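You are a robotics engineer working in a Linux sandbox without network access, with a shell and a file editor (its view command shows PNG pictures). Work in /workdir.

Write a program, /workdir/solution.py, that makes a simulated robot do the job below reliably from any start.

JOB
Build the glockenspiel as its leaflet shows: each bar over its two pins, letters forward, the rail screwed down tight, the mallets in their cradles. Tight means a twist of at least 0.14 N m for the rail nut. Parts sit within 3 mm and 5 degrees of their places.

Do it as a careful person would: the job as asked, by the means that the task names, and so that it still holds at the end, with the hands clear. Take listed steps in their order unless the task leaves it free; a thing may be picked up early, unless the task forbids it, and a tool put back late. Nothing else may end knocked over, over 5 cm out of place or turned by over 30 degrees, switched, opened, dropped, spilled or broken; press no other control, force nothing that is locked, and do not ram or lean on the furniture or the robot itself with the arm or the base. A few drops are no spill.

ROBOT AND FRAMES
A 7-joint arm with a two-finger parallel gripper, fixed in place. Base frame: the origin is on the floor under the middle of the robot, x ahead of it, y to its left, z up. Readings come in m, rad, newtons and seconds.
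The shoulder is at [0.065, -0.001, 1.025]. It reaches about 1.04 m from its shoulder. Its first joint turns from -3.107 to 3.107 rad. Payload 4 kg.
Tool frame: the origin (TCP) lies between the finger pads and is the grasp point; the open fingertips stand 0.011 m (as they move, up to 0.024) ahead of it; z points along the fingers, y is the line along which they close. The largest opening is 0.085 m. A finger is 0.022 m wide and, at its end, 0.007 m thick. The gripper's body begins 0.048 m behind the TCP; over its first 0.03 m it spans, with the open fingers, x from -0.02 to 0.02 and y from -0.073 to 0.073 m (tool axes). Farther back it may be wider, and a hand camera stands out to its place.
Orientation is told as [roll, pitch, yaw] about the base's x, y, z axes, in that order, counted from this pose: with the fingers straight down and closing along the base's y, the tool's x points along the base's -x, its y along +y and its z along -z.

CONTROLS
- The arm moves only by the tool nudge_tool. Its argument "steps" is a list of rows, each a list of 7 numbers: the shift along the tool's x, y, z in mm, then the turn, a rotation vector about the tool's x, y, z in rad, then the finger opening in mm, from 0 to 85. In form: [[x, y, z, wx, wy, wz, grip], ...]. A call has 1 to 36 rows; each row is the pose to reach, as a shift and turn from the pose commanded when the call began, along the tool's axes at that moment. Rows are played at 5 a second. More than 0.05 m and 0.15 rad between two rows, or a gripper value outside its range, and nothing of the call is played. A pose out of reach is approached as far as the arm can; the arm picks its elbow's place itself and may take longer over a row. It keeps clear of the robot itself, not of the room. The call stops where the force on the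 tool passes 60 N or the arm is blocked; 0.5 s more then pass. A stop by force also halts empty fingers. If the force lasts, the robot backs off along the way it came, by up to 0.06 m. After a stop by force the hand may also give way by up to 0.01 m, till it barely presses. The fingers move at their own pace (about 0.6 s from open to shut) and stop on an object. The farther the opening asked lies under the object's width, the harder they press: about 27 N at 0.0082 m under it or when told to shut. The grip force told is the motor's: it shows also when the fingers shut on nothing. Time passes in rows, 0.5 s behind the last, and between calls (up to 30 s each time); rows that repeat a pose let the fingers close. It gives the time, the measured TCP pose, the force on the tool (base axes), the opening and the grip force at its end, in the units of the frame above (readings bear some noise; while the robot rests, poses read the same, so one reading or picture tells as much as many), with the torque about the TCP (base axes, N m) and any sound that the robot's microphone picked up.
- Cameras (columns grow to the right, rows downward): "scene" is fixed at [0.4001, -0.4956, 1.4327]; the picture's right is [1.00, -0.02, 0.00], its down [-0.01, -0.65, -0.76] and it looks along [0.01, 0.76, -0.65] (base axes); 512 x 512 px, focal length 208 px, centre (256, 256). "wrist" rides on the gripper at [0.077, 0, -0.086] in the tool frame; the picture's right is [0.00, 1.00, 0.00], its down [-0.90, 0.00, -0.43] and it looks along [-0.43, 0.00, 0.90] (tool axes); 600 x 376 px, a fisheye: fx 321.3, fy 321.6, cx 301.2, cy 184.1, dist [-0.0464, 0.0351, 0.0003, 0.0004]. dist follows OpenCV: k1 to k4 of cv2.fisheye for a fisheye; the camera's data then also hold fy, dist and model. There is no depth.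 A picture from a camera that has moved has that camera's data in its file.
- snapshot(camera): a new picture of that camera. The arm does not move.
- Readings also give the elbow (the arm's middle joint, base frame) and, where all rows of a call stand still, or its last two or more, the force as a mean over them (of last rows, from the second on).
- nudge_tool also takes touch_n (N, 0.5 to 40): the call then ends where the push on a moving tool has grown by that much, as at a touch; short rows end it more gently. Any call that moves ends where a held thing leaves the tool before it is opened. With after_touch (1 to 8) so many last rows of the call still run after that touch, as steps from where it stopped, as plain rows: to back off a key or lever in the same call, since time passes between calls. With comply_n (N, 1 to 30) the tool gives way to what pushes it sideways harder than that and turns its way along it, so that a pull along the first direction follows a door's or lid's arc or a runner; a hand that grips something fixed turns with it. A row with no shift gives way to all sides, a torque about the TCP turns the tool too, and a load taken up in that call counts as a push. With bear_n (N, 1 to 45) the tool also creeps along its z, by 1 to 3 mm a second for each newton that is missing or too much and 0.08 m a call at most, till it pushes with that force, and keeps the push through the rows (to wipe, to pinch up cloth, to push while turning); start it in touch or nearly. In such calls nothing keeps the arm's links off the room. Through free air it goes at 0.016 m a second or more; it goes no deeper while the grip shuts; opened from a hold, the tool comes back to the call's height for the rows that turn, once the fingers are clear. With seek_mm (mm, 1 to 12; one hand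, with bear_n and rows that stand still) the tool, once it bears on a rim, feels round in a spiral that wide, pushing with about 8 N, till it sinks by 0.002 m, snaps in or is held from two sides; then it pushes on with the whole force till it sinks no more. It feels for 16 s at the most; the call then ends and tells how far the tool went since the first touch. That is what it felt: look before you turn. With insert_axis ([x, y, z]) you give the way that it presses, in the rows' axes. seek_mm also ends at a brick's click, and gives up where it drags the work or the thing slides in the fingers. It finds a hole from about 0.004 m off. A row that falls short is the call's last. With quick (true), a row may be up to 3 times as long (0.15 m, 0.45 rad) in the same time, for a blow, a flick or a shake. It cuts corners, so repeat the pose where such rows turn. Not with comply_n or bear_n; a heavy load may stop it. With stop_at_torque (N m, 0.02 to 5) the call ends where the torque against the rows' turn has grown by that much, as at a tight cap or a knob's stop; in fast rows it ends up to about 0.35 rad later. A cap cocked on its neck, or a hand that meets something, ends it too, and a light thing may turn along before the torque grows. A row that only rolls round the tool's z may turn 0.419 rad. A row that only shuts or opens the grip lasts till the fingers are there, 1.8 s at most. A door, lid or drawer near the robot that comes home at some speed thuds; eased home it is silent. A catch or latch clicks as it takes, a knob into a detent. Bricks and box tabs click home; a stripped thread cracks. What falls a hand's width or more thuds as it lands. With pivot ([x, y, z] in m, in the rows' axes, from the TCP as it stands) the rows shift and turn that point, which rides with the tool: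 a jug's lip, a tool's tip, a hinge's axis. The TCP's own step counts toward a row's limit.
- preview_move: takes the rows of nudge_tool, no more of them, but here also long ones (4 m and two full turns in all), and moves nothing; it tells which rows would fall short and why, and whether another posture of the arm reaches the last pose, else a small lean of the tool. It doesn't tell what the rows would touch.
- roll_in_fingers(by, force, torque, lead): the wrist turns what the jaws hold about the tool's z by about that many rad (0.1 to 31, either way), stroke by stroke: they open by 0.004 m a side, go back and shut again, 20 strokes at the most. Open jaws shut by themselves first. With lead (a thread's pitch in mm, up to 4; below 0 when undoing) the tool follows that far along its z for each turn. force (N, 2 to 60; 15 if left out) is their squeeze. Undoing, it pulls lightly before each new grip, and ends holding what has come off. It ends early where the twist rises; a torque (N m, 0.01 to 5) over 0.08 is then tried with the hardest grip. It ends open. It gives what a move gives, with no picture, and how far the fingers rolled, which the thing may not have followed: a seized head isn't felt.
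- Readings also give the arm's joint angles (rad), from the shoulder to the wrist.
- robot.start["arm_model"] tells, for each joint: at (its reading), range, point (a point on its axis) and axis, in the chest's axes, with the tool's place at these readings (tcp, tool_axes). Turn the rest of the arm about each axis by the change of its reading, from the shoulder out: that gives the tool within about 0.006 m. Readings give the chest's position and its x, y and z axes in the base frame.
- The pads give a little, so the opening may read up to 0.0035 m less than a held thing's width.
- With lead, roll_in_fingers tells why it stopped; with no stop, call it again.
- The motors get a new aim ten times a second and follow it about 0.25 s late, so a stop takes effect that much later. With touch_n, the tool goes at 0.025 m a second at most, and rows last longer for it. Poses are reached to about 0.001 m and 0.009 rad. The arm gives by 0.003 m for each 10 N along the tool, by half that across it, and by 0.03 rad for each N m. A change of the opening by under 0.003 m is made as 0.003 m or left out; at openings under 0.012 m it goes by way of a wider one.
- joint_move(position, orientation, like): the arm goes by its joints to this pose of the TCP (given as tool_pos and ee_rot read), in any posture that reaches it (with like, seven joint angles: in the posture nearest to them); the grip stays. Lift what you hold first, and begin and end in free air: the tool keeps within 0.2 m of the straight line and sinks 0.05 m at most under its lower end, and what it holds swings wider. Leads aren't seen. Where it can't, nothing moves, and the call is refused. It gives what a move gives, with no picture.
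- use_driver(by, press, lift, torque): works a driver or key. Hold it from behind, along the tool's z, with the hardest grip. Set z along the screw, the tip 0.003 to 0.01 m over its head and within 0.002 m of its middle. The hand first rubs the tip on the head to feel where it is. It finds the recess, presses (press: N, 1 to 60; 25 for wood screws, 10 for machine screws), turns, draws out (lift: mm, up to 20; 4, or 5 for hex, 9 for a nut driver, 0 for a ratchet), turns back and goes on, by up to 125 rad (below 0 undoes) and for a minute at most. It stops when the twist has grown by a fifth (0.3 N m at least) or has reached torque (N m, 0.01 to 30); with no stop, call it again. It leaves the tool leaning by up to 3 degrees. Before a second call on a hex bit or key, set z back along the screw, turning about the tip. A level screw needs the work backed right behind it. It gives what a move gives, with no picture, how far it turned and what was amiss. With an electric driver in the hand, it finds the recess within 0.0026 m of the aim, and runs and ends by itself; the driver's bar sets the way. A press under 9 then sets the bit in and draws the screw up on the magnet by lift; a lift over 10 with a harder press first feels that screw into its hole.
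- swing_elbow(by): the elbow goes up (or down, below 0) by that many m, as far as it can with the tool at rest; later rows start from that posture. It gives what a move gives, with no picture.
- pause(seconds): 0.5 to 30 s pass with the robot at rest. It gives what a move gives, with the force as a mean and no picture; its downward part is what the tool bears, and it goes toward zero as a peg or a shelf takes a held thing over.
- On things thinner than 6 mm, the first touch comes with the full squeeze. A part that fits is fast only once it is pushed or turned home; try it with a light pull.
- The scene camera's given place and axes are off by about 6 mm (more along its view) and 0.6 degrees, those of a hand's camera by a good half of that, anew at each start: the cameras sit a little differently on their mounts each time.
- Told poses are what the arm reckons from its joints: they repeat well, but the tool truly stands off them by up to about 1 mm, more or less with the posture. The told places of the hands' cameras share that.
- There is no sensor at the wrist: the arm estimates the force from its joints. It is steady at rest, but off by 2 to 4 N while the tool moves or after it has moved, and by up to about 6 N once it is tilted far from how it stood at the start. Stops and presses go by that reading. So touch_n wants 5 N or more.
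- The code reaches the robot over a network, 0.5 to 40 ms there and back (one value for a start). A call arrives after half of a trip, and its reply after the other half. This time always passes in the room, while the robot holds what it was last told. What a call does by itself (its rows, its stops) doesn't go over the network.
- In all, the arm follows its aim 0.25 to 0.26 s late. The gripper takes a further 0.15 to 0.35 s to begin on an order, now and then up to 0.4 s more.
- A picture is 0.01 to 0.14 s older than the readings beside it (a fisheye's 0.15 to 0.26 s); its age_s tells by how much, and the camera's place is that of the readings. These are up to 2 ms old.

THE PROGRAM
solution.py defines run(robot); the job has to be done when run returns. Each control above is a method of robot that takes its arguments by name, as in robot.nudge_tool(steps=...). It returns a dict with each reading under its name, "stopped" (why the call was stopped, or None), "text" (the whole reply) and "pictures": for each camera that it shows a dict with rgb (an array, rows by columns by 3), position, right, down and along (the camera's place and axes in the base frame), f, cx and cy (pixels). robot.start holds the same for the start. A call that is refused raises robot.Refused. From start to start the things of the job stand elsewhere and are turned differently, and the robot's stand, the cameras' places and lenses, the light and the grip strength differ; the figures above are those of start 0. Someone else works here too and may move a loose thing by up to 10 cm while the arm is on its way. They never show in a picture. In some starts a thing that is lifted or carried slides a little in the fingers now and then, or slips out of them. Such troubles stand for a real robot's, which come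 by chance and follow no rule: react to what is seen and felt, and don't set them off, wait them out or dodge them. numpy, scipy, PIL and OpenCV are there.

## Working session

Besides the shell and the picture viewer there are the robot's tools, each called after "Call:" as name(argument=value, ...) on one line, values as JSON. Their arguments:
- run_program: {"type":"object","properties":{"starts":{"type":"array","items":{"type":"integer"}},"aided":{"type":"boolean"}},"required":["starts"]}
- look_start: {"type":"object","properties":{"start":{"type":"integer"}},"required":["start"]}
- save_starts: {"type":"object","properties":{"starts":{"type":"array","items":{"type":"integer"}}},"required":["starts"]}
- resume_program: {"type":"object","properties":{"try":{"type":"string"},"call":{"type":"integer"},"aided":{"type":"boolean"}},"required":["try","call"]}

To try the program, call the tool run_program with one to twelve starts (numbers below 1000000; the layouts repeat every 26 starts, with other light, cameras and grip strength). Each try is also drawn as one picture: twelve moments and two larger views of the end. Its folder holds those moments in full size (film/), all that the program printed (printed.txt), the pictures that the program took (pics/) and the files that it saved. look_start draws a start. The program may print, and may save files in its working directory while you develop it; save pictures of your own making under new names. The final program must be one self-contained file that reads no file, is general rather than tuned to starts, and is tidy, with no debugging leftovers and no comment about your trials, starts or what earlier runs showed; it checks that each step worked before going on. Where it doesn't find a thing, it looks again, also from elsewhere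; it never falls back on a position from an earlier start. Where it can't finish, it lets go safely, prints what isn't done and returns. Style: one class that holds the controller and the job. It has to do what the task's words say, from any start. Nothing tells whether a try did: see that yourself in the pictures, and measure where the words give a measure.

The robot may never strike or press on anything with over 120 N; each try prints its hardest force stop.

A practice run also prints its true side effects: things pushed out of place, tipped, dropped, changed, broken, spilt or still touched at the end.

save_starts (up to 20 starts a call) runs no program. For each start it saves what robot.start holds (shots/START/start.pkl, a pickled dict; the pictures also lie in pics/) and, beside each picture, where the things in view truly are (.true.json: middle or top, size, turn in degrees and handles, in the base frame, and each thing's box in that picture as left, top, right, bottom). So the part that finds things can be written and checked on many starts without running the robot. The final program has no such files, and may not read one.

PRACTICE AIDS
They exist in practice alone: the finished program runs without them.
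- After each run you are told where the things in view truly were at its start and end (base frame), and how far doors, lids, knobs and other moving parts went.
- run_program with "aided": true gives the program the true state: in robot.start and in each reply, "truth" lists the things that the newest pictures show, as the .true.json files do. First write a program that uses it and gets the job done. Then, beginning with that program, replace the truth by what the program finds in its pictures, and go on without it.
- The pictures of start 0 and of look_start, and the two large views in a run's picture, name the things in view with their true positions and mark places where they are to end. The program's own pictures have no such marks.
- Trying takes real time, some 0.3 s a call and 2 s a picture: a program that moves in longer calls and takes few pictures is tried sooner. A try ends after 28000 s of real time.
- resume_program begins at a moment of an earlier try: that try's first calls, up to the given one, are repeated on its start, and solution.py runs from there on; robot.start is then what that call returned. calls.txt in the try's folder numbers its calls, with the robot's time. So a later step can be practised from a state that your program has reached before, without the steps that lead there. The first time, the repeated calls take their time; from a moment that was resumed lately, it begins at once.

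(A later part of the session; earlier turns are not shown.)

```bash
cd /workdir/dev && cat p2_find.py && cat p3_cal.py
```

```text
    # ---------------------------------------------------------------- finding things

    def overhead(self, view):
        """The picture laid flat on a plane just over the table, with a way back to places."""
        if 'overhead' not in view:
            eye, level = view['camera'][:3, 3], self.table + 15 * MM
            cell = max(eye[2] - level, 0.12) / 240
            steps = np.arange(-360, 361) * cell
            pixels = self.project(view, np.stack(np.broadcast_arrays(eye[0] + steps, eye[1] + steps[:, None], level), -1))
            image = self.sample(view['image'], pixels)

            def place(at, z):
                return eye + (np.r_[eye[:2] + (np.array(at) - 360) * cell, level] - eye) * (eye[2] - z) / (eye[2] - level)

            hsv = cv2.cvtColor(cv2.GaussianBlur(image, (0, 0), 1.0) + 2, cv2.COLOR_RGB2HSV)
            view['overhead'] = SimpleNamespace(
                cell=cell, place=place, hue=hsv[..., 0], saturation=hsv[..., 1], tones=np.log(image + 8),
                shade=np.log(image.mean(2) + 4), seen=self.visible(view, pixels))
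        return view['overhead']

    def blobs(self, view, hues, size, z):
        """Poses of patches that have about these hues and this length and width."""
        plan, found = self.overhead(view), []
        (length, width), low = size, hues[0]
        coloured = plan.seen & ((plan.hue - low) % 360 < hues[1] - low)
        disc = [cv2.getStructuringElement(cv2.MORPH_ELLIPSE, (2 * round(r / plan.cell) + 1,) * 2)
                for r in (min(width / 6, 6 * MM), min(width / 4, 8 * MM))]
        for least in (0.72, 0.56, 0.44, 0.36, 0.29, 0.22):
            mask = (coloured & (plan.saturation > least)).astype(np.uint8)
            mask = cv2.morphologyEx(cv2.morphologyEx(mask, cv2.MORPH_CLOSE, disc[0]), cv2.MORPH_OPEN, disc[1])
            for contour in cv2.findContours(mask, cv2.RETR_LIST, cv2.CHAIN_APPROX_SIMPLE)[0]:
                middle, sides, angle = cv2.minAreaRect(contour)
                long = max(sides) * plan.cell
                if not 0.7 * length < long < 1.2 * length:
                    continue
                moments = cv2.moments(contour)
                if not 0.55 * width < moments['m00'] * plan.cell ** 2 / long < 1.15 * width + 10 * MM:
                    continue
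                yaw = np.radians(angle) + (sides[1] > sides[0]) * np.pi / 2
                if width < 10 * MM:
                    across = np.array([-np.sin(yaw), np.cos(yaw)])
                    middle += across * (across @ (np.array([moments['m10'], moments['m01']]) / moments['m00'] - middle))
                missing = (length - long) / 2
                for along in (0, missing, -missing) if missing > 5 * MM else (0,):
                    guess = flat(plan.place(middle, z), yaw) @ pose((along, 0, 0))
                    if all(np.linalg.norm(guess[:3, 3] - other[:3, 3]) > 3 * MM for other in found):
                        found.append(guess)
        return found

    def ribbons(self, view, size, z):
        """Poses of pairs of straight edges of this length and width, for things on a like colour."""
        plan, found = self.overhead(view), []
        cell = np.linalg.norm(plan.place((1, 0), z) - plan.place((0, 0), z))
        slope = cv2.Scharr(plan.tones, -1, 1, 0) + 1j * cv2.Scharr(plan.tones, -1, 0, 1)
        grain = -(slope ** 2).sum(2) / ((np.abs(slope) ** 2).sum(2) + 3) * plan.seen
        length, half = round(size[0] / cell), round(size[1] / 2 / cell)
        for yaw in np.arange(0, np.pi, 0.02):
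            turn = cv2.getRotationMatrix2D((360, 360), np.degrees(yaw), 1)
            along = cv2.warpAffine((grain * np.exp(-2j * yaw)).real.astype(np.float32), turn, grain.shape)
            run = cv2.blur(along, (length, 2))
            score = np.minimum(np.roll(run, half, 0), np.roll(run, -half, 0))
            for row, column in np.argwhere((score > 0.25) & (score == cv2.dilate(score, np.ones((5, 41))))):
                found.append((score[row, column], plan.place(cv2.invertAffineTransform(turn) @ (column, row, 1), z), yaw))
        best = []
        for _, place, yaw in sorted(found, key=lambda entry: -entry[0]):
            if len(best) < 10 and all((np.abs(apply(inv(other), place)[:2]) > (20 * MM, 3 * MM)).any() for other in best):
                best.append(flat(place, yaw))
        return [guess @ pose((along, 0, 0)) for guess in best for along in (0, -10 * MM, 10 * MM)]

    def dark_spots(self, view, z):
        """Poses of dark round spots of a nut's size with a darker middle."""
        plan = self.overhead(view)
        fine, bore, body, around = (cv2.GaussianBlur(plan.shade, (0, 0), s * MM / plan.cell) for s in (1.2, 3, 6, 12))
        clear = cv2.erode(plan.seen.astype(np.uint8), np.ones((round(16 * MM / plan.cell),) * 2)) > 0
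        score = np.sqrt(np.maximum(bore - fine, 0) * np.maximum(around - body + 0.02, 0)) * clear
        rows, columns = np.nonzero((score == cv2.dilate(score, np.ones((11, 11)))) & (score > 0.03))
        return [flat(plan.place((columns[k], rows[k]), z + NUT_HEIGHT / 2) - UP * NUT_HEIGHT / 2)
                for k in np.argsort(-score[rows, columns])[:40]]

    def colours(self, view, place, xs, ys, z):
        """The colours at points of a thing; they are NaN where it is out of view."""
        pixels = self.project(view, apply(place, np.column_stack([a.ravel() for a in np.broadcast_arrays(xs, ys, z)])))
        return np.where(self.visible(view, pixels)[:, None], self.sample(view['image'], pixels) + 2, np.nan)

    def support(self, view, outline, place, hidden=()):
        """The points of an outline that are in view, in its own axes, and which have a clear edge."""
        points, _, offset, contrast, _ = self.edges(view, outline, place, 4, hidden)
        return apply(inv(place), points), (np.abs(offset) < 1.2) & (contrast > 4)

    def agreement(self, view, part, place):
        """How well a picture bears out a part's outline, its ends above all, from 0 to 1."""
        points, found = self.support(view, part.outline, place)
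        if part.kind == 'nut':
            return found.sum() / (len(found) + 2)
        ends = [found[side * points[:, 0] > part.half[0] - 19 * MM] for side in (1, -1)[:1 if part.kind == 'mallet' else 2]]
        ends = [end.mean() for end in ends if len(end) > 6]
        return (found.mean() + 2 * min(ends)) / 3 if ends else 0.0

    def shows(self, view, part, place):
        """Whether a picture takes in most of a part's place, from near by and from above."""
        sight = view['camera'][:3, 3] - place[:3, 3]
        seen = ~np.isnan(self.colours(view, place, np.linspace(-0.9, 0.9, 11) * part.half[0], 0, 0)[:, 0])
        enough = {'nut': seen.all(), 'mallet': seen[-1]}.get(part.kind, seen[0] or seen[-1]) and seen.mean() > 0.5
        return enough and np.linalg.norm(sight) < 0.45 and unit(sight)[2] > 0.6

    def likeness(self, view, part, place):
        """How much a picture looks like a part at a pose, from 0 to 1."""
        if part.kind == 'nut':
            angles, radii = np.arange(12) * np.pi / 6, np.array([[0.7], [5.2], [6.8], [8.4]]) * MM
            seen = self.colours(view, place, radii * np.cos(angles), radii * np.sin(angles), NUT_HEIGHT / 2)
            if np.isnan(seen[:12]).any():
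                return 0.0
            low, face, high = np.nanpercentile(seen[12:].mean(1), [8, 50, 92])
            flaws = [(seen[:12].mean() / face - 0.4) / 0.4, ((high - low) / face - 0.2) / 0.35,
                     (hue_and_saturation(seen[12:])[1] - 0.33) / 0.2]
            return float(np.clip(1 - max(flaws), 0, 1))
        run = np.linspace(-0.4, 0.4, 15)[:, None] * part.length
        face = self.colours(view, place, run, np.array([-0.25, 0.25]) * part.width, min(part.half[2], part.width / 3))
        if np.isnan(face).all():
            return 0.0
        (hue, saturation), face = hue_and_saturation(face), np.nanmedian(face, 0)
        if (hue - part.hues[0] + 12) % 360 > part.hues[1] - part.hues[0] + 24 or saturation < 0.15:
            return 0.0
        if part.kind == 'mallet':
            spread = np.array([-4, 0, 4]) * MM
            plain = np.median(self.colours(view, place, HEAD_X + spread[:, None], spread, 0)) > 0.6 * face.mean()
        else:
            hole = STUD_X if part.kind == 'rail' else NODE * part.length
            holes = self.colours(view, place, [-hole, hole], 0, part.half[2])
            plain = (np.linalg.norm(holes - face, axis=1) < 0.3 * np.linalg.norm(face)).any()
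        return self.agreement(view, part, place) * (0.3 if plain else 1)

    def letter_end(self, views, part, place):
        """Above zero if a bar's letter is at its end toward -x, below zero if at the other."""
        votes, run, across = 0.0, np.linspace(0.34, 0.45, 9)[:, None] * part.length, np.linspace(-5, 5, 9) * MM
        for view in views:
            ends = [self.colours(view, place, side * run, across, BAR_HEIGHT / 2) for side in (-1, 1)]
            if not np.isnan(ends).any():
                near, far = (end.std(0).max() for end in ends)
                votes += (near - far) / (near + far + 2)
        return votes

    def guesses(self, view, part, astray):
        """Rough poses for a part. One that has gone astray may lie on the frame, at any of its heights."""
        heights = part.rests[:1] if not astray else np.array([3, 16, 29, 42]) * MM + part.half[2]
        size, eye, middle = (part.length, part.width), view['camera'][:3, 3], self.table + heights.mean()
        found = self.dark_spots(view, middle) if part.kind == 'nut' else self.blobs(view, part.hues, size, middle)
        if astray and part.kind in ('rail', 'mallet'):
            found += self.ribbons(view, size, middle)
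        for guess, z in product(found, self.table + heights):
            guess = shifted(guess, (eye - guess[:3, 3]) * (z - middle) / (eye[2] - middle))
            if z < self.table + 25 * MM or (np.abs(apply(inv(self.frame), guess[:3, 3])) < PLATE + 0.04)[:2].all():
                if part.kind == 'mallet':
                    yield from (guess @ flat((0, 0, 0), turn) @ pose((4 * MM, 0, 0)) for turn in (0, np.pi))
                else:
                    yield guess

    def judge(self, views, part, place):
        """A part's likeness over all pictures that show it; those that have it in their middle count most."""
        total, weight = 0.0, 0.1
        for view in views:
            if self.shows(view, part, place):
                nearby = self.fit([view], part.outline, place, (1.5, 1.5, 0.5, 0, 0, 10), (3, 2))[0]
                share = unit(apply(inv(view['camera']), place[:3, 3]))[2] ** 6
                total, weight = total + share * self.likeness(view, part, nearby), weight + share
        return total / weight

    def search(self, views, part, astray=False):
        """The poses at which pictures show a part, with their likeness, the likeliest first."""
        found, tip = [], 100 if astray else 10
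        taken = [(other.pose, other.half) for other in self.kit if other is not part and other.pose is not None]
        for view in views:
            for guess in self.guesses(view, part, astray):
                if not self.shows(view, part, guess) or any(gap(guess, other)[0] < 8 * MM and mark > 0.8
                                                            for mark, other in found):
                    continue
                if part.kind != 'nut':
                    guess = self.fit([view], part.outline, guess, (8, 8, 5, tip / 2, tip / 2, 100))[0]
                elif self.likeness(view, part, guess) > 0.15:
                    guess = self.fit([view], part.outline, guess, (2, 2, 0, 0, 0, 0), (3, 2))[0]
                if self.likeness(view, part, guess) < 0.5:
                    continue
                slack = {'nut': (3, 3, 3, 0, 0, 0), 'mallet': (5, 5, 4, 0, tip, 30)}.get(part.kind, (5, 5, 4, tip, tip, 30))
                place = self.fit([other for other in views if other is view or self.shows(other, part, guess)],
                                 part.outline, guess, slack, (8, 6, 4, 3, 2)[not astray:])[0]
                if not taken or clearance([(place, part.half * 0.5)], taken) > 0:
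                    found.append((self.judge(views, part, place), place))
        return sorted(found, key=lambda entry: -entry[0])

    def find_leaflet(self, views):
        """The leaflet stands behind the frame; it matters only as a thing to keep clear of."""
        hidden, best = placed(self.frame, frame_boxes()), 0.1
        for x, y, yaw in product(np.linspace(-0.12, 0.12, 7), (0.135, 0.16, 0.185), (-0.05, 0.05)):
            place = self.fit(views, leaflet_outline, self.frame @ flat((x, y, 0), yaw), (20, 20, 0, 0, 0, 50),
                             (24, 14, 8, 4), hidden)[0]
            points, found = map(np.concatenate, zip(*(self.support(view, leaflet_outline, place, hidden) for view in views)))
            sides = points[:, 2] > MM
            share = np.prod([found[group].sum() / (group.sum() + 5) for group in (sides, ~sides)])
            if share > best:
                self.leaflet, best = place, share


    # ---------------------------------------------------------------- getting ready

    def spot_frame(self, view):
        """The frame's pose, if a picture shows it."""
        fits = [self.fit([view], frame_outline, guess @ flat((0, 0, -PLATE[2]), turn), (15, 15, 15, 5, 5, 100),
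                         (10, 6, 4, 3, 2, 1.5), self.on_frame(guess @ flat((0, 0, -PLATE[2]), turn)))
                for guess in self.blobs(view, (15, 45), 2 * PLATE[:2], self.table + PLATE[2]) for turn in (0, np.pi)]
        place, share = max(fits, key=lambda fit: fit[1], default=(None, 0))
        return flat(place[:3, 3], yaw_of(place)) if share > 0.75 else None

    def find_frame(self):
        """Looks round from high above the table."""
        for radius, lean in ((0.45, 0.65), (0.55, 0.8), (0.4, 0.4)):
            for bearing in np.radians([30, 0, 60, -30, 90]):
                tool = hand(self.shoulder + [radius * np.cos(bearing), radius * np.sin(bearing), 0.03], bearing, lean)
                angles = Rotation.from_matrix(tool[:3, :3] @ np.diag([-1.0, 1.0, -1.0])).as_euler('xyz')
                self.reading = self.robot.joint_move(position=tool[:3, 3].tolist(), orientation=angles.tolist(),
                                                     like=[float(bearing), 0.2, 0, 1.6, 0, 0.8, 0])
                self.aim = self.tool
                self.move(tool, opening=0.085, rest=2)
                self.frame = self.spot_frame(self.look())
                if self.frame is not None:
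                    return
        raise Setback('the frame is not to be seen')

    def calibrate(self):
        """Finds how the camera sits on the hand, from views of the frame that have to agree."""
        sightings = []
        for eye, turn, lean in (((0, 60, 270), 0, 0.1), ((-40, 40, 200), 1.2, 0), ((10, 30, 205), 1.45, 0.55),
                                ((0, 60, 190), 0, 0), ((-10, 30, 205), -1.45, 0.55), ((40, 40, 200), -1.2, 0)):
            tool = hand((0, 0, 0), yaw_of(self.frame) + np.pi / 2 + turn, lean)
            tool = shifted(tool, apply(self.frame, np.array(eye) * MM) - (tool @ self.mount)[:3, 3])
            self.travel(shifted(tool, -1.2 * self.frame[:3, 1] * max(0, self.stretch(tool) - 0.71)))
            view = self.look()
            place, share = self.fit([view], frame_outline, self.frame, (8, 8, 8, 10, 10, 30), (16, 10, 6, 4, 3, 2, 1.5))
            if share < 0.7:
                raise Setback('the frame is not where it was seen')
            sightings.append((view, place))
            self.frame = flat(place[:3, 3], yaw_of(place))
        points = np.array([(x, y, 0.025) for x in (-0.12, 0.12) for y in (-0.05, 0.07)])

        def misfit(p):
            trim, frame = pose(p[:3], p[3:6]), apply(flat(p[6:9], p[9]), points)
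            errors = [apply(view['told'] @ trim @ inv(view['camera']) @ place, points) - frame for view, place in sightings]
            return np.r_[np.ravel(errors) / (0.8 * MM), p[:3] / (4 * MM), p[3:6] / 0.007]

        best = least_squares(misfit, np.r_[np.zeros(6), self.frame[:3, 3], yaw_of(self.frame)], x_scale=MM)
        if best.fun[:-6].std() > 1:
            raise Setback('the views of the frame do not agree')
        self.trim, self.frame, self.table = pose(best.x[:3], best.x[3:6]), flat(best.x[6:9], best.x[9]), best.x[8]
        return [dict(view, camera=view['told'] @ self.trim) for view, _ in sightings]

    def survey(self, distance, shift):
        """Pictures of the whole table round the frame."""
        spots = [(120, -140), (330, -140), (330, 10), (330, 170), (120, 110),
                 (-120, 110), (-330, 170), (-330, 10), (-330, -140), (-120, -140)]
        views = [self.look_at(apply(self.frame, (x * MM * (1 + 3 * shift), y * MM + shift, 0)), distance, 8 * shift)
                 for x, y in spots]
        if self.leaflet is None:
            self.find_leaflet([view for view in views[2:8] if view])
        return [view for view in views if view]

    def take_stock(self):
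        """Finds the parts, gives each nut the nearer stud, and notes what the parts rest on."""
        for distance, shift in SURVEYS:
            views = self.survey(distance, shift)
            for part in self.kit:
                for mark, place in self.search(views, part)[:1] if part.pose is None else ():
                    if mark > 0.6:
                        showing = [view for view in views if self.shows(view, part, place)]
                        self.note(views, part, self.level(showing, part, place, 5 * MM))
            if all(part.pose is not None for part in self.kit):
                break
        left, right = (part for part in self.kit if part.kind == 'nut')
        if left.pose is not None and right.pose is not None and (right.pose - left.pose)[:3, 3] @ self.frame[:3, 0] < 0:
            left.pose, right.pose = right.pose, left.pose
        for part in self.kit:
            if part.pose is not None and part.kind in RESTS and part.pose[2, 3] > self.table + 0.8 * part.rests[0]:
                self.fixtures += placed(flat((*part.pose[:2, 3], self.table), yaw_of(part.pose)),
                                        [span(*corners) for corners in RESTS[part.kind]])

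    # ---------------------------------------------------------------- keeping track

    def note(self, views, part, place):
        """Takes a pose for a part, a bar's with its letter at the proper end."""
        turned = part.kind == 'bar' and self.letter_end(views, part, place) < 0
        part.pose = place @ flat((0, 0, 0), np.pi * turned)

    def close_views(self, part, place):
        """Three pictures of a place from different sides."""
        distance = 0.16 + 0.17 * part.length
        views = [self.look_at(place[:3, 3], distance, turn, slant) for turn, slant in ((0.9, 0.4), (-0.9, 0.4), (0, -0.4))]
        return [view for view in views if view]

    def level(self, views, part, place, within):
        """A part's pose as lying level on the table, a rest or the plate, if it nearly does."""
        height, rests = place[2, 3] - self.table, part.rests
        if (np.abs(apply(inv(self.frame), place[:3, 3])[:2]) < PLATE[:2]).all():
            rests = np.array([PLATE[2] + part.half[2]])
        rest = rests[np.argmin(np.abs(rests - height))]
        if abs(rest - height) > within or tilt_of(place) > 0.15 or abs(place[2, 0]) * part.half[0] > within:
            return place
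        place = flat((*place[:2, 3], self.table + rest), yaw_of(place))
        return self.fit(views, part.outline, place, (3, 3, 0, 0, 0, 30 * (part.kind != 'nut')), (5, 3, 2, 1.5))[0]

    def settle(self, views, part, place):
        """The likeness and the pose of a part, fitted freely to close pictures."""
        slack = {'nut': (3, 3, 6, 120, 120, 0), 'mallet': (6, 5, 8, 0, 80, 60)}.get(part.kind, (6, 5, 8, 120, 100, 60))
        place = self.fit(views, part.outline, place, slack, (14, 10, 7, 5, 3, 2, 1.5))[0]
        place = self.level(views, part, place, (2.5 if part.kind == 'nut' else 1.3) * MM)
        return self.judge(views, part, place), place

    def examine(self, part, guess):
        """Looks closely whether a part lies at a pose or near it, and notes just how."""
        for _ in range(2):
            part.pose = guess
            views = self.close_views(part, guess)
            found = [self.settle(views, part, guess)] if views else [(0, guess)]
            if found[0][0] < 0.75:
                found += [self.settle(views, part, place) for _, place in self.search(views, part, astray=True)[:2]]
            mark, place = max(found, key=lambda entry: entry[0])
            print(part.name, 'examined', fmt(inv(self.frame) @ place), np.round([f[0] for f in found], 2))  # DEV
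            part.pose = None
            if mark < 0.5:
                return False
            self.note(views, part, place)
            if gap(guess, place)[0] < 30 * MM:
                break
            guess = part.pose
        return True

    def locate(self, part):
        """Finds a part anew: where it last was, round that place, or anywhere on the table."""
        def sweeps():
            if last is not None:
                middle = np.r_[last[:2, 3], self.table]
                views = [self.look_at(middle + self.frame[:3, :3] @ by, 0.27, turn)
                         for by, turn in (((0, -0.06, 0), 0), ((-0.07, 0.04, 0), 0.4), ((0.07, 0.04, 0), -0.4))]
                yield [view for view in views if view]
            for distance, shift in SURVEYS:
                yield self.survey(distance, shift)

        last = part.pose
        if last is not None and self.examine(part, last):
            return
        for views in sweeps():
            if any(mark > 0.4 and self.examine(part, place) for mark, place in self.search(views, part, astray=True)[:2]):
                return
        raise Failure(f'the {part.name} is not to be seen')

    def on_frame(self, frame):
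        """Boxes round the parts that are in their places; those of bars take in the pins."""
        return [box for part in self.kit if part.done
                for box in bulk(part, frame @ part.seat) + [(frame @ part.seat, np.r_[part.half[0], 3 * MM, 8 * MM])] * (part.kind == 'bar')]

    def follow_frame(self, views, hidden=()):
        """The frame is loose, so its pose is renewed from each picture that aims a part at it."""
        hidden = [*hidden, *self.on_frame(self.frame)]
        place, share = self.fit(views, frame_outline, self.frame, (3, 3, 0.7, 1.5, 1.5, 15), (10, 6, 4, 3, 2, 1.5), hidden)
        print('   frame', fmt(inv(self.frame) @ place), round(share, 2))  # DEV
        if share < 0.45:
            raise Setback('the frame is not where it was')
        self.frame = flat((*place[:2, 3], self.table), yaw_of(place))
        return place

    def check_frame(self):
        """Looks from high above whether the frame still stands where it stood."""
        view = self.look_at(self.frame[:3, 3], 0.34)
        place = view and self.spot_frame(view)
        if place is not None:
            self.frame = flat((*place[:2, 3], self.table), yaw_of(place))
```

```bash
cd /workdir/dev && cat p4_job.py
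```

```text
    # ---------------------------------------------------------------- taking a part

    def strain(self, tool):
        """How awkward a pose is for the arm; infinite if it cannot take it."""
        if not self.reachable(tool):
            return np.inf
        return (tilt_of(tool) + 0.1 * abs(wrap(yaw_of(tool) - self.bearing(tool[:3, 3])))
                + 15 * max(0, self.stretch(tool) - EASY_STRETCH))

    def effort(self, tool, opening, obstacles):
        """The strain of a pose, and more where the hand has little room; infinite if it has none."""
        strain = self.strain(tool)
        if strain == np.inf:
            return strain
        boxes = placed(tool, hand_boxes(opening))
        room, to_leaflet = clearance(boxes, obstacles[:-1]), clearance(boxes, obstacles[-1:])
        if room < 0.4 * MM or to_leaflet < -9 * MM:
            return np.inf
        return strain + 100 * max(0, 4 * MM - room) + 20 * max(0, 15 * MM - to_leaflet) + 200 * max(0, 3 * MM - to_leaflet)

    def choose_seat(self, part, held, obstacles):
        """The cost of the easiest way to seat a part that is held so, and that seat in the frame's axes."""
        least, best = np.inf, part.seat
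        for bound, extra, seat in sorted(((extra + self.strain(self.frame @ part.seat @ turn @ inv(held)), extra, part.seat @ turn)
                                          for extra, turn in part.turns), key=lambda way: way[0]):
            if bound >= least:
                break
            cost = extra + self.effort(shifted(self.frame @ seat @ inv(held), part.hover * UP), part.width + 7 * MM, obstacles)
            if cost < least:
                least, best = cost, seat
        return least, best

    def choose_grip(self, part):
        """The tool's pose in the part's axes, and the opening, that suit both taking and seating it."""
        obstacles, least, best = self.obstacles(part), np.inf, (None, None)
        for bound, extra, grip in sorted(((extra + self.strain(part.pose @ grip), extra, grip) for extra, grip in part.grips),
                                         key=lambda way: way[0]):
            if bound >= least:
                break
            tools = [shifted(part.pose @ grip, high * UP) for high in (0, APPROACH)]
            cost, opening = min((extra + narrow + max(self.effort(tool, part.width + spare, obstacles) for tool in tools),
                                 part.width + spare) for narrow, spare in ((0, 13 * MM), (0.15, 8 * MM), (0.4, 5 * MM)))
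            if cost < least:
                cost += self.choose_seat(part, inv(grip), obstacles)[0]
            if cost < least:
                least, best = cost, (grip, opening)
        return best

    def slides(self, part):
        """Ways to slide a part to where it can be gripped: each a cost, the pose of the shut fingers
        behind the part or on its top, which of the two it is, and the shift."""
        def pushing(tool, by):
            return max(self.effort(shifted(tool, share * by + 2 * MM * UP), 0.0, obstacles) for share in (0, 0.3, 0.7, 1))

        obstacles, level = self.obstacles(part), flat(part.pose[:3, 3], yaw_of(part.pose))
        least = min(clearance([(shifted(level, MM * UP), part.half)], obstacles), 0) - MM
        front = min(apply(inv(self.frame), level[:3, 3])[1], -0.15) - 5 * MM
        for angle in np.arange(8) * np.pi / 4:
            way = level @ flat((0, 0, 0), angle)
            for distance in np.arange(15, 125, 10) * MM:
                there = shifted(level, distance * way[:3, 0])
                if (clearance([(shifted(there, MM * UP), part.half)], obstacles) < least
                        or apply(inv(self.frame), there[:3, 3])[1] < front):
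                    break
                if any(self.effort(there @ grip, part.width + 11 * MM, obstacles) < 2.5 for _, grip in part.grips):
                    by, spots = (distance + 6 * MM) * way[:3, 0], [(0, 0, part.half[2])]
                    if part.kind == 'nut' or abs(np.sin(2 * angle)) < 0.5:
                        back = part.half[round(abs(np.sin(angle)))] + 15 * MM
                        spots += [(-back, side, MM - part.half[2]) for side in (0, -5 * MM, 5 * MM)]
                    for on_top, group in ((True, spots[:1]), (False, spots[1:])):
                        tools = [way @ pose(spot) @ grip_at(0, 0, turn, lean, 0.0)
                                 for spot, turn, lean in product(group, np.arange(16) * np.pi / 8, (0, 0.3, 0.6, 0.9))
                                 if on_top or abs(np.sin(2 * turn)) < 0.5]
                        for cost, tool in sorted(((pushing(tool, by), tool) for tool in tools), key=lambda way: way[0])[:1]:
                            yield cost + 10 * distance + on_top, tool, on_top, by
                    break

    def slide(self, part):
        """Pushes or draws a part that cannot be gripped to a freer spot, by another way if one has failed."""
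        ways = sorted((way for way in self.slides(part) if way[0] < np.inf), key=lambda way: way[0])
        print('   slides', [(round(float(w[0]), 1), w[2], np.round(w[3] @ self.frame[:3, :2] * 1e3).tolist()) for w in ways])  # DEV
        if ways:
            _, tool, on_top, by = ways[sum(gap(part.pose, other)[0] < 8 * MM for other in part.stuck) % len(ways)]
            part.stuck.append(part.pose)
            self.travel(shifted(tool, APPROACH * UP), 0.0)
            self.lower(self.rows(self.aim, shifted(tool, -5 * MM * UP * on_top), 0.003))
            if on_top:
                self.move(shifted(self.aim, by), step=0.004, bear_n=9)
            else:
                self.move(shifted(self.aim, 2 * MM * UP * bool(self.reading['stopped'])))
                self.move(shifted(self.aim, by), step=0.004, touch_n=14)
                self.move(shifted(self.aim, -3 * MM * unit(by)))
            part.pose = shifted(part.pose, (self.tool - tool)[:3, 3] * (1, 1, 0))

    def approach(self, part):
        """Brings the open fingers over a part, makes sure that it still lies there, and returns the grip."""
        for _ in range(3):
            grip, opening = self.choose_grip(part)
            if grip is None:
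                self.slide(part)
                raise Setback('there was no room for the fingers')
            self.travel(shifted(part.pose @ grip, APPROACH * UP), opening)
            view = self.look()
            slack = (2, 2, 0, 0, 0, 0) if part.kind == 'nut' else (4, 4, 0, 0, 0, 40)
            place = self.fit([view], part.outline, part.pose, slack, (10, 7, 5, 3, 2, 1.5))[0]
            mark = self.likeness(view, part, place)
            print(part.name, 'seen', fmt(inv(self.frame) @ place), round(mark, 2), 'tool', fmt(inv(self.frame) @ self.tool), opening)  # DEV
            if mark < 0.5:
                break
            distance, angle = gap(part.pose, place)
            part.pose = place
            if distance < 7 * MM and angle < 0.15:
                return grip
        raise Setback('it is not where it was')

    def lower(self, poses, force=6.0):
        """Goes down through poses until the hand touches. Returns how far it is still above the last."""
        self.play(poses, touch_n=force)
        return self.tool[2, 3] - poses[-1][2, 3]

    def holding(self):
        return self.reading['gripper_force'] > 8 and -3.6 * MM < self.reading['width'] - self.part.width < 3 * MM

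    def pick(self, part):
        grip = self.approach(part)
        tool = part.pose @ grip
        self.move(shifted(tool, APPROACH * 0.6 * UP), step=0.01, rest=0)
        short = self.lower(self.rows(self.aim, tool, 0.004) + [tool] * 2)
        if short > 2 * MM:
            short = self.lower(self.rows(self.aim, tool, 0.002) + [tool] * 2)
        if short > (5 * MM if part.kind == 'nut' else 2 * MM):
            raise Setback('the fingers met something on their way down')
        if self.reading['stopped']:
            self.move(shifted(self.aim, 1.5 * MM * UP))
        self.set_fingers(0.0)
        self.part, self.held = part, inv(self.tool) @ part.pose
        self.held[1, 3] = 0
        print('   gripped', self.reading['width'], self.reading['gripper_force'], fmt(grip @ inv(self.tool) @ part.pose), round(short * 1e3, 1))  # DEV
        if not self.holding():
            raise Setback('the fingers did not close on it')
        self.carry(shifted(self.aim, 20 * MM * UP), step=0.007)

    def carry(self, tool, **options):
        why = self.move(tool, rest=2, **options)
        if why or not self.holding():
            raise Setback(why or 'it slipped out of the fingers')

    # ---------------------------------------------------------------- seating a part

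    def check_hold(self, view):
        """Measures how the part lies in the fingers, where it may have slid."""
        part, fits = self.part, []
        slack = {'nut': (2, 2, 1, 60, 60, 0), 'mallet': (6, 1, 2, 0, 80, 20)}.get(part.kind, (5, 1, 2, 15, 80, 20))
        for slide, pitch in product((0, -6 * MM, 6 * MM, -13 * MM, 13 * MM), (0, -0.1, 0.1) if part.kind != 'nut' else (0,)):
            guess = view['tool'] @ pose((0, 0, 0.02), (0, pitch, 0)) @ pose((slide, 0, -0.02)) @ self.held
            place = self.fit([view], part.outline, guess, slack)[0]
            fits.append((self.agreement(view, part, place) - 0.08 * bool(fits), place))
            if fits[-1][0] > 0.8:
                break
        mark, place = max(fits, key=lambda fit: fit[0])
        print('   hold', fmt(inv(view['tool'] @ self.held) @ place), round(mark, 2), len(fits))  # DEV
        if mark < 0.5:
            raise Setback('it does not lie well in the fingers')
        self.held = inv(view['tool']) @ place
        return place

    def aim_at_seat(self, part):
        """Brings the held part over its seat by sight, and returns the seat's pose."""
        seat, frame = self.choose_seat(part, self.held, self.obstacles())[1], self.frame
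        self.travel(shifted(frame @ seat, (part.hover + 10 * MM) * UP) @ inv(self.held))
        for _ in range(4):
            if not self.holding():
                raise Setback('it slipped out of the fingers')
            view = self.look()
            frame = self.follow_frame([view], bulk(part, self.check_hold(view)))
            cost, seat = self.choose_seat(part, self.held, self.obstacles())
            if cost == np.inf:
                raise Setback('it cannot be seated the way it is held')
            target = shifted(frame @ seat, part.hover * UP) @ inv(self.held)
            distance, angle = gap(self.tool, target)
            if distance < 3 * MM and angle < 0.03:
                return frame @ seat
            self.carry(target, step=0.005)
        raise Setback('it does not come to rest over its place')

    def descent(self, seat, high, low, step, wiggle=0.0, swing=0.0, about=(0, 0, 0), dip=0.0):
        """Tool poses that sink the held part between two heights over its seat. It circles by
        `wiggle`, swings about its point `about`, and that point hangs lowest by the angle `dip`."""
        poses, pivot = [], apply(seat, about)
        count = int(np.ceil((high - low) / step))
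        for k, z in enumerate(np.linspace(high, low, count + 1)):
            share, phase = min(1, k / 2, (count - k) / 2), k * np.pi / 3
            shift = wiggle * share * np.array([np.cos(phase), np.sin(phase), 0]) + z * UP
            turn = swing * share * np.sin(phase) * UP + dip * np.cross(UP, unit(pivot - seat[:3, 3]))
            poses.append(pose(pivot + shift, turn) @ pose(-pivot) @ seat @ inv(self.held))
        return poses

    def sink(self, part, seat):
        """Lowers the held part onto its pins, studs or cradles. Tells whether it went on."""
        if part.kind == 'bar':
            short = self.lower(self.descent(seat, 12 * MM, 5.8 * MM, 0.8 * MM, 0.5 * MM))
            allowed = 1.8 * MM
        elif part.kind == 'mallet':
            short = self.lower(self.descent(seat, 13 * MM, 1 * MM, 1 * MM))
            allowed = 3 * MM
        elif part.kind == 'nut':
            short = self.lower(self.descent(seat, 13 * MM, 7 * MM, 0.35 * MM, 0.8 * MM), 5)
            allowed = 2 * MM
        else:
            near = (np.sign(self.held[0, 0]) * STUD_X, 0, 0)
            self.play(self.descent(seat, 21 * MM, 15.5 * MM, 0.3 * MM, 0.9 * MM, 0, near, 0.014)
                      + self.descent(seat, 15.2 * MM, 10 * MM, 0.3 * MM, 0, 0.01, near, 0.014), touch_n=9)
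            state(self, '   rail')  # DEV
            short = np.inf if self.reading['stopped'] else self.lower(self.descent(seat, 11 * MM, 0.5 * MM, 1 * MM), 8)
            allowed = 12 * MM
        print('   sink', round(short * 1e3, 1), fmt(inv(seat) @ self.tool @ self.held), (self.reading['stopped'] or '')[:40])  # DEV
        return short < allowed

    def release(self):
        part = self.part
        part.pose = self.tool @ self.held
        self.set_fingers(part.width + 7 * MM)
        self.part = None
        self.move(shifted(self.aim, 25 * MM * UP), step=0.008, rest=2)

    def put(self, part):
        for _ in range(4):
            seat = self.aim_at_seat(part)
            if self.sink(part, seat) and self.holding():
                self.release()
                return
            self.carry(shifted(seat, part.hover * UP) @ inv(self.held), step=0.004)
        raise Setback('it does not go onto its place')

    def offset(self, views, part):
        """How far the ends of a part are beside its seat and above it; infinite if it is not there."""
        others = [box for other in self.kit if other.done and other is not part and other.seat[2, 3] >= part.seat[2, 3]
                  for box in bulk(other, self.frame @ other.seat)]
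        seat = self.follow_frame(views, bulk(part, self.frame @ part.seat)) @ part.seat
        slack = {'nut': (2, 2, 3, 50, 50, 0), 'mallet': (4, 2, 2, 0, 15, 20),
                 'rail': (3, 3, 3, 20, 15, 10), 'bar': (3, 3, 4, 15, 60, 30)}[part.kind]
        place, share = max((self.fit(views, part.outline, shifted(seat, high * UP), slack, (6, 4, 3, 2, 1.5), others)
                            for high in (0, 3 * MM, 6 * MM)[:3 if part.kind == 'nut' else 1]), key=lambda fit: fit[1])
        ends = np.array([[-0.6], [0.6]]) * part.half * (1, 0, 0)
        errors = apply(place, ends) - apply(seat, ends)
        print('   sits', part.name, len(views), fmt(inv(seat) @ place), round(share, 2))  # DEV
        if share < 0.45:
            return np.inf, np.inf
        return np.linalg.norm(errors[:, :2], axis=1).max(), errors[:, 2].max()

    def sits(self, part, views=None):
        """Whether a part lies in its place; a nut may still stand high on its stud."""
        beside, above = self.offset(views or self.close_views(part, self.frame @ part.seat), part)
        return beside < 2.2 * MM and above < (9.5 if part.kind == 'nut' else 3.5) * MM

    # ---------------------------------------------------------------- screwing

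    def choose_stroke(self, nut):
        """The tool poses of one clockwise stroke round a stud, as upright and as long as reach allows."""
        centre, obstacles = flat(apply(self.frame, nut.seat[:3, 3])), self.obstacles(nut)
        for lean, swing in ((0, 1.1), (0.15, 0.9), (0.3, 0.8), (0.45, 0.75), (0.6, 0.6), (0.75, 0.5)):
            for middle in self.bearing(centre[:3, 3]) + np.array([0, -0.3, 0.3]):
                stroke = [centre @ grip_at(0, -4 * MM, middle + turn, lean, nut.width)
                          for turn in np.linspace(swing, -swing, round(16 * swing) + 1)]
                if all(self.stretch(tool) < 0.715 and self.effort(tool, 0.028, obstacles) < np.inf for tool in stroke):
                    return stroke, 2 * swing
        raise Failure(f'the {nut.name} is out of reach')

    def twist(self, nut, stroke):
        """Makes one stroke on a nut with the hardest grip. Tells whether the nut stood fast: then the
        twist ends the stroke, or the pads ride over the nut's knurls and are forced apart."""
        self.aim = blend(self.aim, self.tool, 0.6)
        self.play(stroke[:1] * 2)
        self.set_fingers(0.0)
        widths, count, stopped = [self.reading['width']], 4 if len(stroke) > 10 else 2, None
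        if abs(widths[0] - nut.width) > 3.6 * MM:
            raise Setback('the fingers did not close on it')
        for first in range(1, len(stroke), count):
            stopped = self.play(stroke[first:first + count], stop_at_torque=TWIST)
            widths.append(self.reading['width'])
            if stopped:
                break
        self.log.append(f"{np.diff(widths).max() * 1e3:.1f}{'S' if stopped else ''}")  # DEV
        self.set_fingers(0.029)
        self.move(stroke[0], rest=0)
        return bool(stopped) or np.diff(widths).max() > 0.5 * MM

    def screw(self, nut):
        """Turns a nut until it stands fast stroke after stroke, and looks whether it is down on the rail."""
        stroke, angle = self.choose_stroke(nut)
        self.travel(shifted(stroke[0], APPROACH * UP), 0.03)
        if self.lower(self.rows(self.aim, stroke[0], 0.004) + stroke[:1]) > 3 * MM:
            raise Setback('the fingers met something on their way down')
        fast = 0
        self.log = []  # DEV
        for _ in range(int(8 * 2 * np.pi / angle)):
            fast = fast + 1 if self.twist(nut, stroke) else 0
            if fast == 3:
                break
        print('   screw', round(angle, 2), round(len(self.log) * angle / 2 / np.pi, 1), *self.log)  # DEV
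        self.move(shifted(self.aim, APPROACH * UP), step=0.01)
        if fast < 3 or self.offset(self.close_views(nut, self.frame @ nut.seat), nut)[1] > 1.5 * MM:
            raise Setback('it is not yet tight on the rail')

    # ---------------------------------------------------------------- the job

    def set_down(self):
        """Puts a held part back where it was taken, or else onto what lies under it, and lifts the hand."""
        part = self.part
        if part is not None and self.holding():
            home = part.pose @ inv(self.held)
            with suppress(Setback):
                self.move(shifted(self.aim, 15 * MM * UP), step=0.005)
                self.travel(shifted(home, APPROACH * UP))
            self.lower(self.rows(self.aim, shifted(self.aim, (self.table - self.aim[2, 3]) * UP), 0.003))
        if part is not None:
            part.pose = flat((self.tool @ self.held)[:3, 3], yaw_of(self.tool @ self.held))
            self.part = None
            self.set_fingers(part.width + 8 * MM)
        self.rise(0.11)

    def install(self, part):
        """Takes a part to its place. After each setback it looks afresh where the part and the frame are."""
        for attempt in range(10):
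            try:
                if attempt > 1:
                    self.check_frame()
                near = part.pose is not None and gap(part.pose, self.frame @ part.seat)[0] < 20 * MM
                if not (near and self.sits(part)):
                    if attempt or near or part.pose is None or part.kind == 'nut':
                        self.locate(part)
                    self.pick(part)
                    self.put(part)
                    if not self.sits(part, [self.look()] if part.kind in ('bar', 'nut') else None):
                        raise Setback('it does not sit in its place')
                if part.kind == 'nut':
                    self.screw(part)
                part.done = True
                return
            except Setback as why:
                print(f'The {part.name}: {why}.')
                self.set_down()
        raise Failure(f'the {part.name} could not be fitted')

    def complete(self, kind):
        """Installs all parts of a kind, and again those that a last look does not find in their places."""
        parts = [part for part in self.kit if part.kind == kind]
        for _ in range(3):
            for part in parts:
                if not part.done:
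                    self.install(part)
            if kind in ('rail', 'nut'):
                return
            views = self.close_views(parts[0], self.frame @ parts[len(parts) // 2].seat)
            for part in parts:
                part.done = self.sits(part, views)
            if all(part.done for part in parts):
                return
        raise Failure(f'the {kind}s do not stay in their places')

    def prepare(self):
        for _ in range(3):
            try:
                self.find_frame()
                self.calibrate()
                return self.take_stock()
            except Setback as why:
                print(f'Getting ready: {why}.')
                self.rise(0.25)
        raise Failure('the work cannot be made out')

    def rise(self, height):
        self.move(shifted(self.aim, UP * max(0, self.table + height - self.aim[2, 3])), step=0.015, rest=2)
        self.aim = self.tool

    def build(self):
        try:
            self.prepare()
            for kind in ('bar', 'rail', 'nut', 'mallet'):
                self.complete(kind)
        except (Setback, Failure, self.robot.Refused) as why:
            print(f'Stopped: {why}.')
        with suppress(Setback, self.robot.Refused):
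            self.set_down()
            self.rise(0.2)
        missing = [part.name for part in self.kit if not part.done]
        print('Not done: ' + ', '.join(missing) + '.' if missing else 'The glockenspiel is built.')


def run(robot):
    Builder(robot).build()
```

```bash
cd /workdir/dev && sed -n 375,430p p0_head.py && cat mk.sh dbg.py t_set.py drop.py exp10.py an.sh sh.sh mv.py ed.py; ls ../ ; ls ../runs 2>/dev/null | tail -20
```

```text
#!/bin/bash
# mk.sh extra files... : builds solution.py
cd /workdir/dev
(cat p0_head.py; echo; echo; cat p1_motion.py; echo; for f in p2_find.py p3_cal.py "$@"; do cat $f; echo; done) > ../solution.py
python -c "import ast;ast.parse(open('/workdir/solution.py').read())"


import pickle, time
def fmt(a):
    e=Rotation.from_matrix(a[:3,:3]).as_euler('xyz')
    return f"{np.round(a[:3,3]*1e3,2)} {np.round(np.degrees(e),2)}"
def draw(b,view,things,scale=2):
    im=cv2.resize((255*(view['image'][...,::-1]/255)**0.7).astype(np.uint8),None,fx=scale,fy=scale,interpolation=cv2.INTER_CUBIC)
    for outline,place in things:
        P=apply(place,outline(apply(inv(place),view['camera'][:3,3]))[:,:3])
        for u in b.project(view,P):
            u=(u+.5)*scale-.5
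            if abs(u).max()<5000: cv2.circle(im,(int(u[0]*16),int(u[1]*16)),12,(0,255,0),-1,cv2.LINE_AA,4)
    return im
def state(b,tag=''):
    r=b.reading
    print(tag,'t',r['time_s'],'tool',fmt(inv(b.frame)@b.tool) if b.frame is not None else r['tool_pos'],'F',r.get('mean force',r['ft_force']),'T',r['ft_torque'],'w',r['width'],r['gripper_force'],(r['stopped'] or '')[:90],[l for l in r['text'].split('\n') if ':' not in l or l.startswith(('sound','heard','roll'))])

import hashlib, inspect
LOG=[]
_look=Builder.look
def _logged(self):
    r=self.robot.snapshot(camera='wrist'); v=self.view_of(r['pictures']['wrist'])
    tags=[f.function for f in inspect.stack(0)[1:6] if f.function not in('<listcomp>','build','run')]
    LOG.append(dict({k:x for k,x in v.items() if k not in('rgb','image')},md5=hashlib.md5(np.ascontiguousarray(v['rgb']).tobytes()).hexdigest(),tags=tags,truth=r.get('truth'),
        frame=self.frame,trim=self.trim,held=None if self.part is None else self.held.copy(),part=getattr(self.part,'name',None),t=self.reading['time_s'],
        poses={p.name:p.pose for p in self.kit},done=[p.name for p in self.kit if p.done],leaflet=self.leaflet,fixtures=list(self.fixtures)))
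    return v
Builder.look=_logged
_print=print
OUT=open('dev.txt','w') if __name__!='sol_off' else None
def print(*a):
    _print(f"{B[0].reading['time_s']:.0f}|{len(LOG)-1}",*a,file=OUT,flush=True) if B else _print(*a)
B=[]
def run(robot):
    np.set_printoptions(suppress=True,linewidth=200)
    B.append(Builder(robot))
    try: B[0].build()
    finally: pickle.dump(LOG,open('log.pkl','wb')); _print('left',[p.name for p in B[0].kit if not p.done])
def resumed(robot,run,i):
    np.set_printoptions(suppress=True,linewidth=200)
    s=int(run.split('start')[-1]); st=pickle.load(open(f'/workdir/shots/{s%26}/start.pkl','rb'))
    robot.start.setdefault('arm_model',st['arm_model'])
    b=Builder(robot); B.append(b); LL=pickle.load(open(f'/workdir/runs/{run}/log.pkl','rb')); v=LL[i]
    b.frame=v['frame']; b.trim=v['trim']; b.table=b.frame[2,3]; b.leaflet=v['leaflet']; b.held=v['held']
    for p in b.kit:
        p.pose=v['poses'][p.name]; p.done=p.name in v['done']
        if p.name==v['part']: b.part=p; b.opening=0.0
    v0=[v for v in LL if v['tags'][0]=='approach'][0]
    for p in b.kit:
        P=v0['poses'][p.name]
        if P is not None and p.kind in RESTS: b.fixtures+=placed(flat((*P[:2,3],b.table),yaw_of(P)),[span(*c) for c in RESTS[p.kind]])
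    return b
from lg import *
m=mod(); globals().update({k:v for k,v in vars(m).items() if not k.startswith('__') and k!='load'}); np.set_printoptions(suppress=True,precision=1,linewidth=200)
rng=np.random.default_rng(0)
def triples(L,tag):
    i=0
    while i<len(L)-2:
        if all(tag in L[i+k]['tags'][:3] for k in range(3)): yield i; i+=3
        else: i+=1
def tp(V,p):
    for v in V:
        for t in v['truth'] or []:
            if t['name']=='tone bar' and abs(t['size'][1]-p.length)<0.001: return flat(np.array(t['centre'])+UP*0.0005,np.radians(t['yaw'])+np.pi/2)
if __name__=='__main__':
  for run,name,idx in (('026_start4','teal bar',(58,63,68,73)),('026_start4','yellow bar',(46,)),('026_start0','yellow bar',(26,30)),('026_start3','red bar',(18,22))):
    b,L=load(m,run); p=[p for p in b.kit if p.name==name][0]
    for i in idx:
        V=L[i:i+3]; restore(b,V[0]); T=tp(V,p); out=''
        for cr in (False,True):
            m.CR[0]=cr; R=[]
            for k in range(8):
                g=T@pose(rng.normal(size=3)*(2,2,3)*MM,rng.normal(size=3)*(0.05,0.02,0.02))
                P,s=b.fit(V,p.outline,g,(6,5,8,120,100,60),(14,10,7,5,3,2,1.5)); R.append((s*100,(P[2,3]-T[2,3])*1e3,np.degrees(rotvec(inv(T)@P)[0])))
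            R=np.array(sorted(R)); out+=f" | {R[-1]} {R[4]} {R[0]} lvl {b.fit(V,p.outline,T,(3,3,0,0,0,30),(5,3,2,1.5))[1]:.2f}"
        print(name[:3],i,round((T[2,3]-b.table)*1e3,1),out)
_play=Builder.play; DROPS={}; RNG=np.random.default_rng(int(time.time()))
def _dropping(self,poses,opening=None,**k):
    p=self.part
    if p is not None and len(poses)>8 and [f.function for f in inspect.stack(0)[1:4]]==['move','travel','aim_at_seat']:
        n=DROPS.setdefault(p.name,int(RNG.random()<0.25) if p.kind=='bar' else 1)
        if n:
            DROPS[p.name]-=1; j=int(RNG.integers(1,len(poses)-3)); _play(self,poses[:j]); _play(self,poses[j:j+5]+poses[j:j+5][-1:],p.width+0.02); self.set_fingers(0.0)
            return 'TEST DROP'
    return _play(self,poses,opening,**k)
Builder.play=_dropping
def run(robot):
    tr,i,name=open('/workdir/dev/case.txt').read().strip().split(','); b=resumed(robot,tr,int(i))
    try:
        for n in name.split('+'):
            p=[p for p in b.kit if p.name==n][0]
            if p.pose is None: p.pose=pickle.load(open(f'/workdir/runs/{tr}/log.pkl','rb'))[int(i)+1]['poses'][n]
            b.install(p)
    except Failure as e: print('Stopped',e)
    finally: pickle.dump(LOG,open('log.pkl','wb'))
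#!/bin/bash
for r in /workdir/runs/$1; do f=$r/dev.txt; [ -f $f ] || f=$r/printed.txt; echo "== $(basename $r)"; grep -E "The |Stopped|SHORT|screw|Not done|Trace|Error" $f | cut -c1-${2:-150} | awk -F'|' '{k=$2; sub(/^[0-9]+ /,"",k); if(k!=p) print; p=k}'; done
#!/bin/bash
# sh.sh RUN from to [width]
awk -F'|' -v a=$2 -v b=$3 '{split($2,x," "); if (x[1]>=a && x[1]<=b) print $2}' /workdir/runs/$1/dev.txt | grep -v "   frame" | sed 's/  */ /g; s/\[ /[/g; s/0000000[0-9]*//' | cut -c1-${4:-150}
import sys; from lg import *; from vm import tile
m=mod(); sc=float(sys.argv[1]); cols=int(sys.argv[2]); ims=[]
for a in sys.argv[3:]:
    run,idx=a.split(':'); b,L=load(m,run)
    for i in map(int,idx.split(',')):
        im=L[i]['image'][...,::-1]; im=np.clip(im/max(np.percentile(im,99.5),60),0,1)
        im=cv2.resize((255*im**0.7).astype(np.uint8),None,fx=sc,fy=sc,interpolation=cv2.INTER_AREA if sc<1 else cv2.INTER_CUBIC)
        cv2.putText(im,f"{run[-7:]} {i}",(5,15),0,0.5,(0,255,255)); ims.append(im)
cv2.imwrite('/workdir/v/a.png',tile(ims,cols))
def sub(f,a,b,n=1):
    s=open(f).read(); assert s.count(a)>=1,(f,a[:60]); open(f,'w').write(s.replace(a,b) if n==0 else s.replace(a,b,n))
def between(f,a,b,new):
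    s=open(f).read(); i=s.index(a); j=s.index(b,i) if b else len(s); open(f,'w').write(s[:i]+new+s[j:])
dev
pics
runs
shots
solution.py
start0
v
023_start9
024_start3
025_start3
026_start0
026_start24
026_start25
026_start3
026_start4
026_start7
027_start0
028_start3
029_start3
030_start3
031_start3
032_start0
032_start19
032_start24
032_start25
032_start4
032_start6
```

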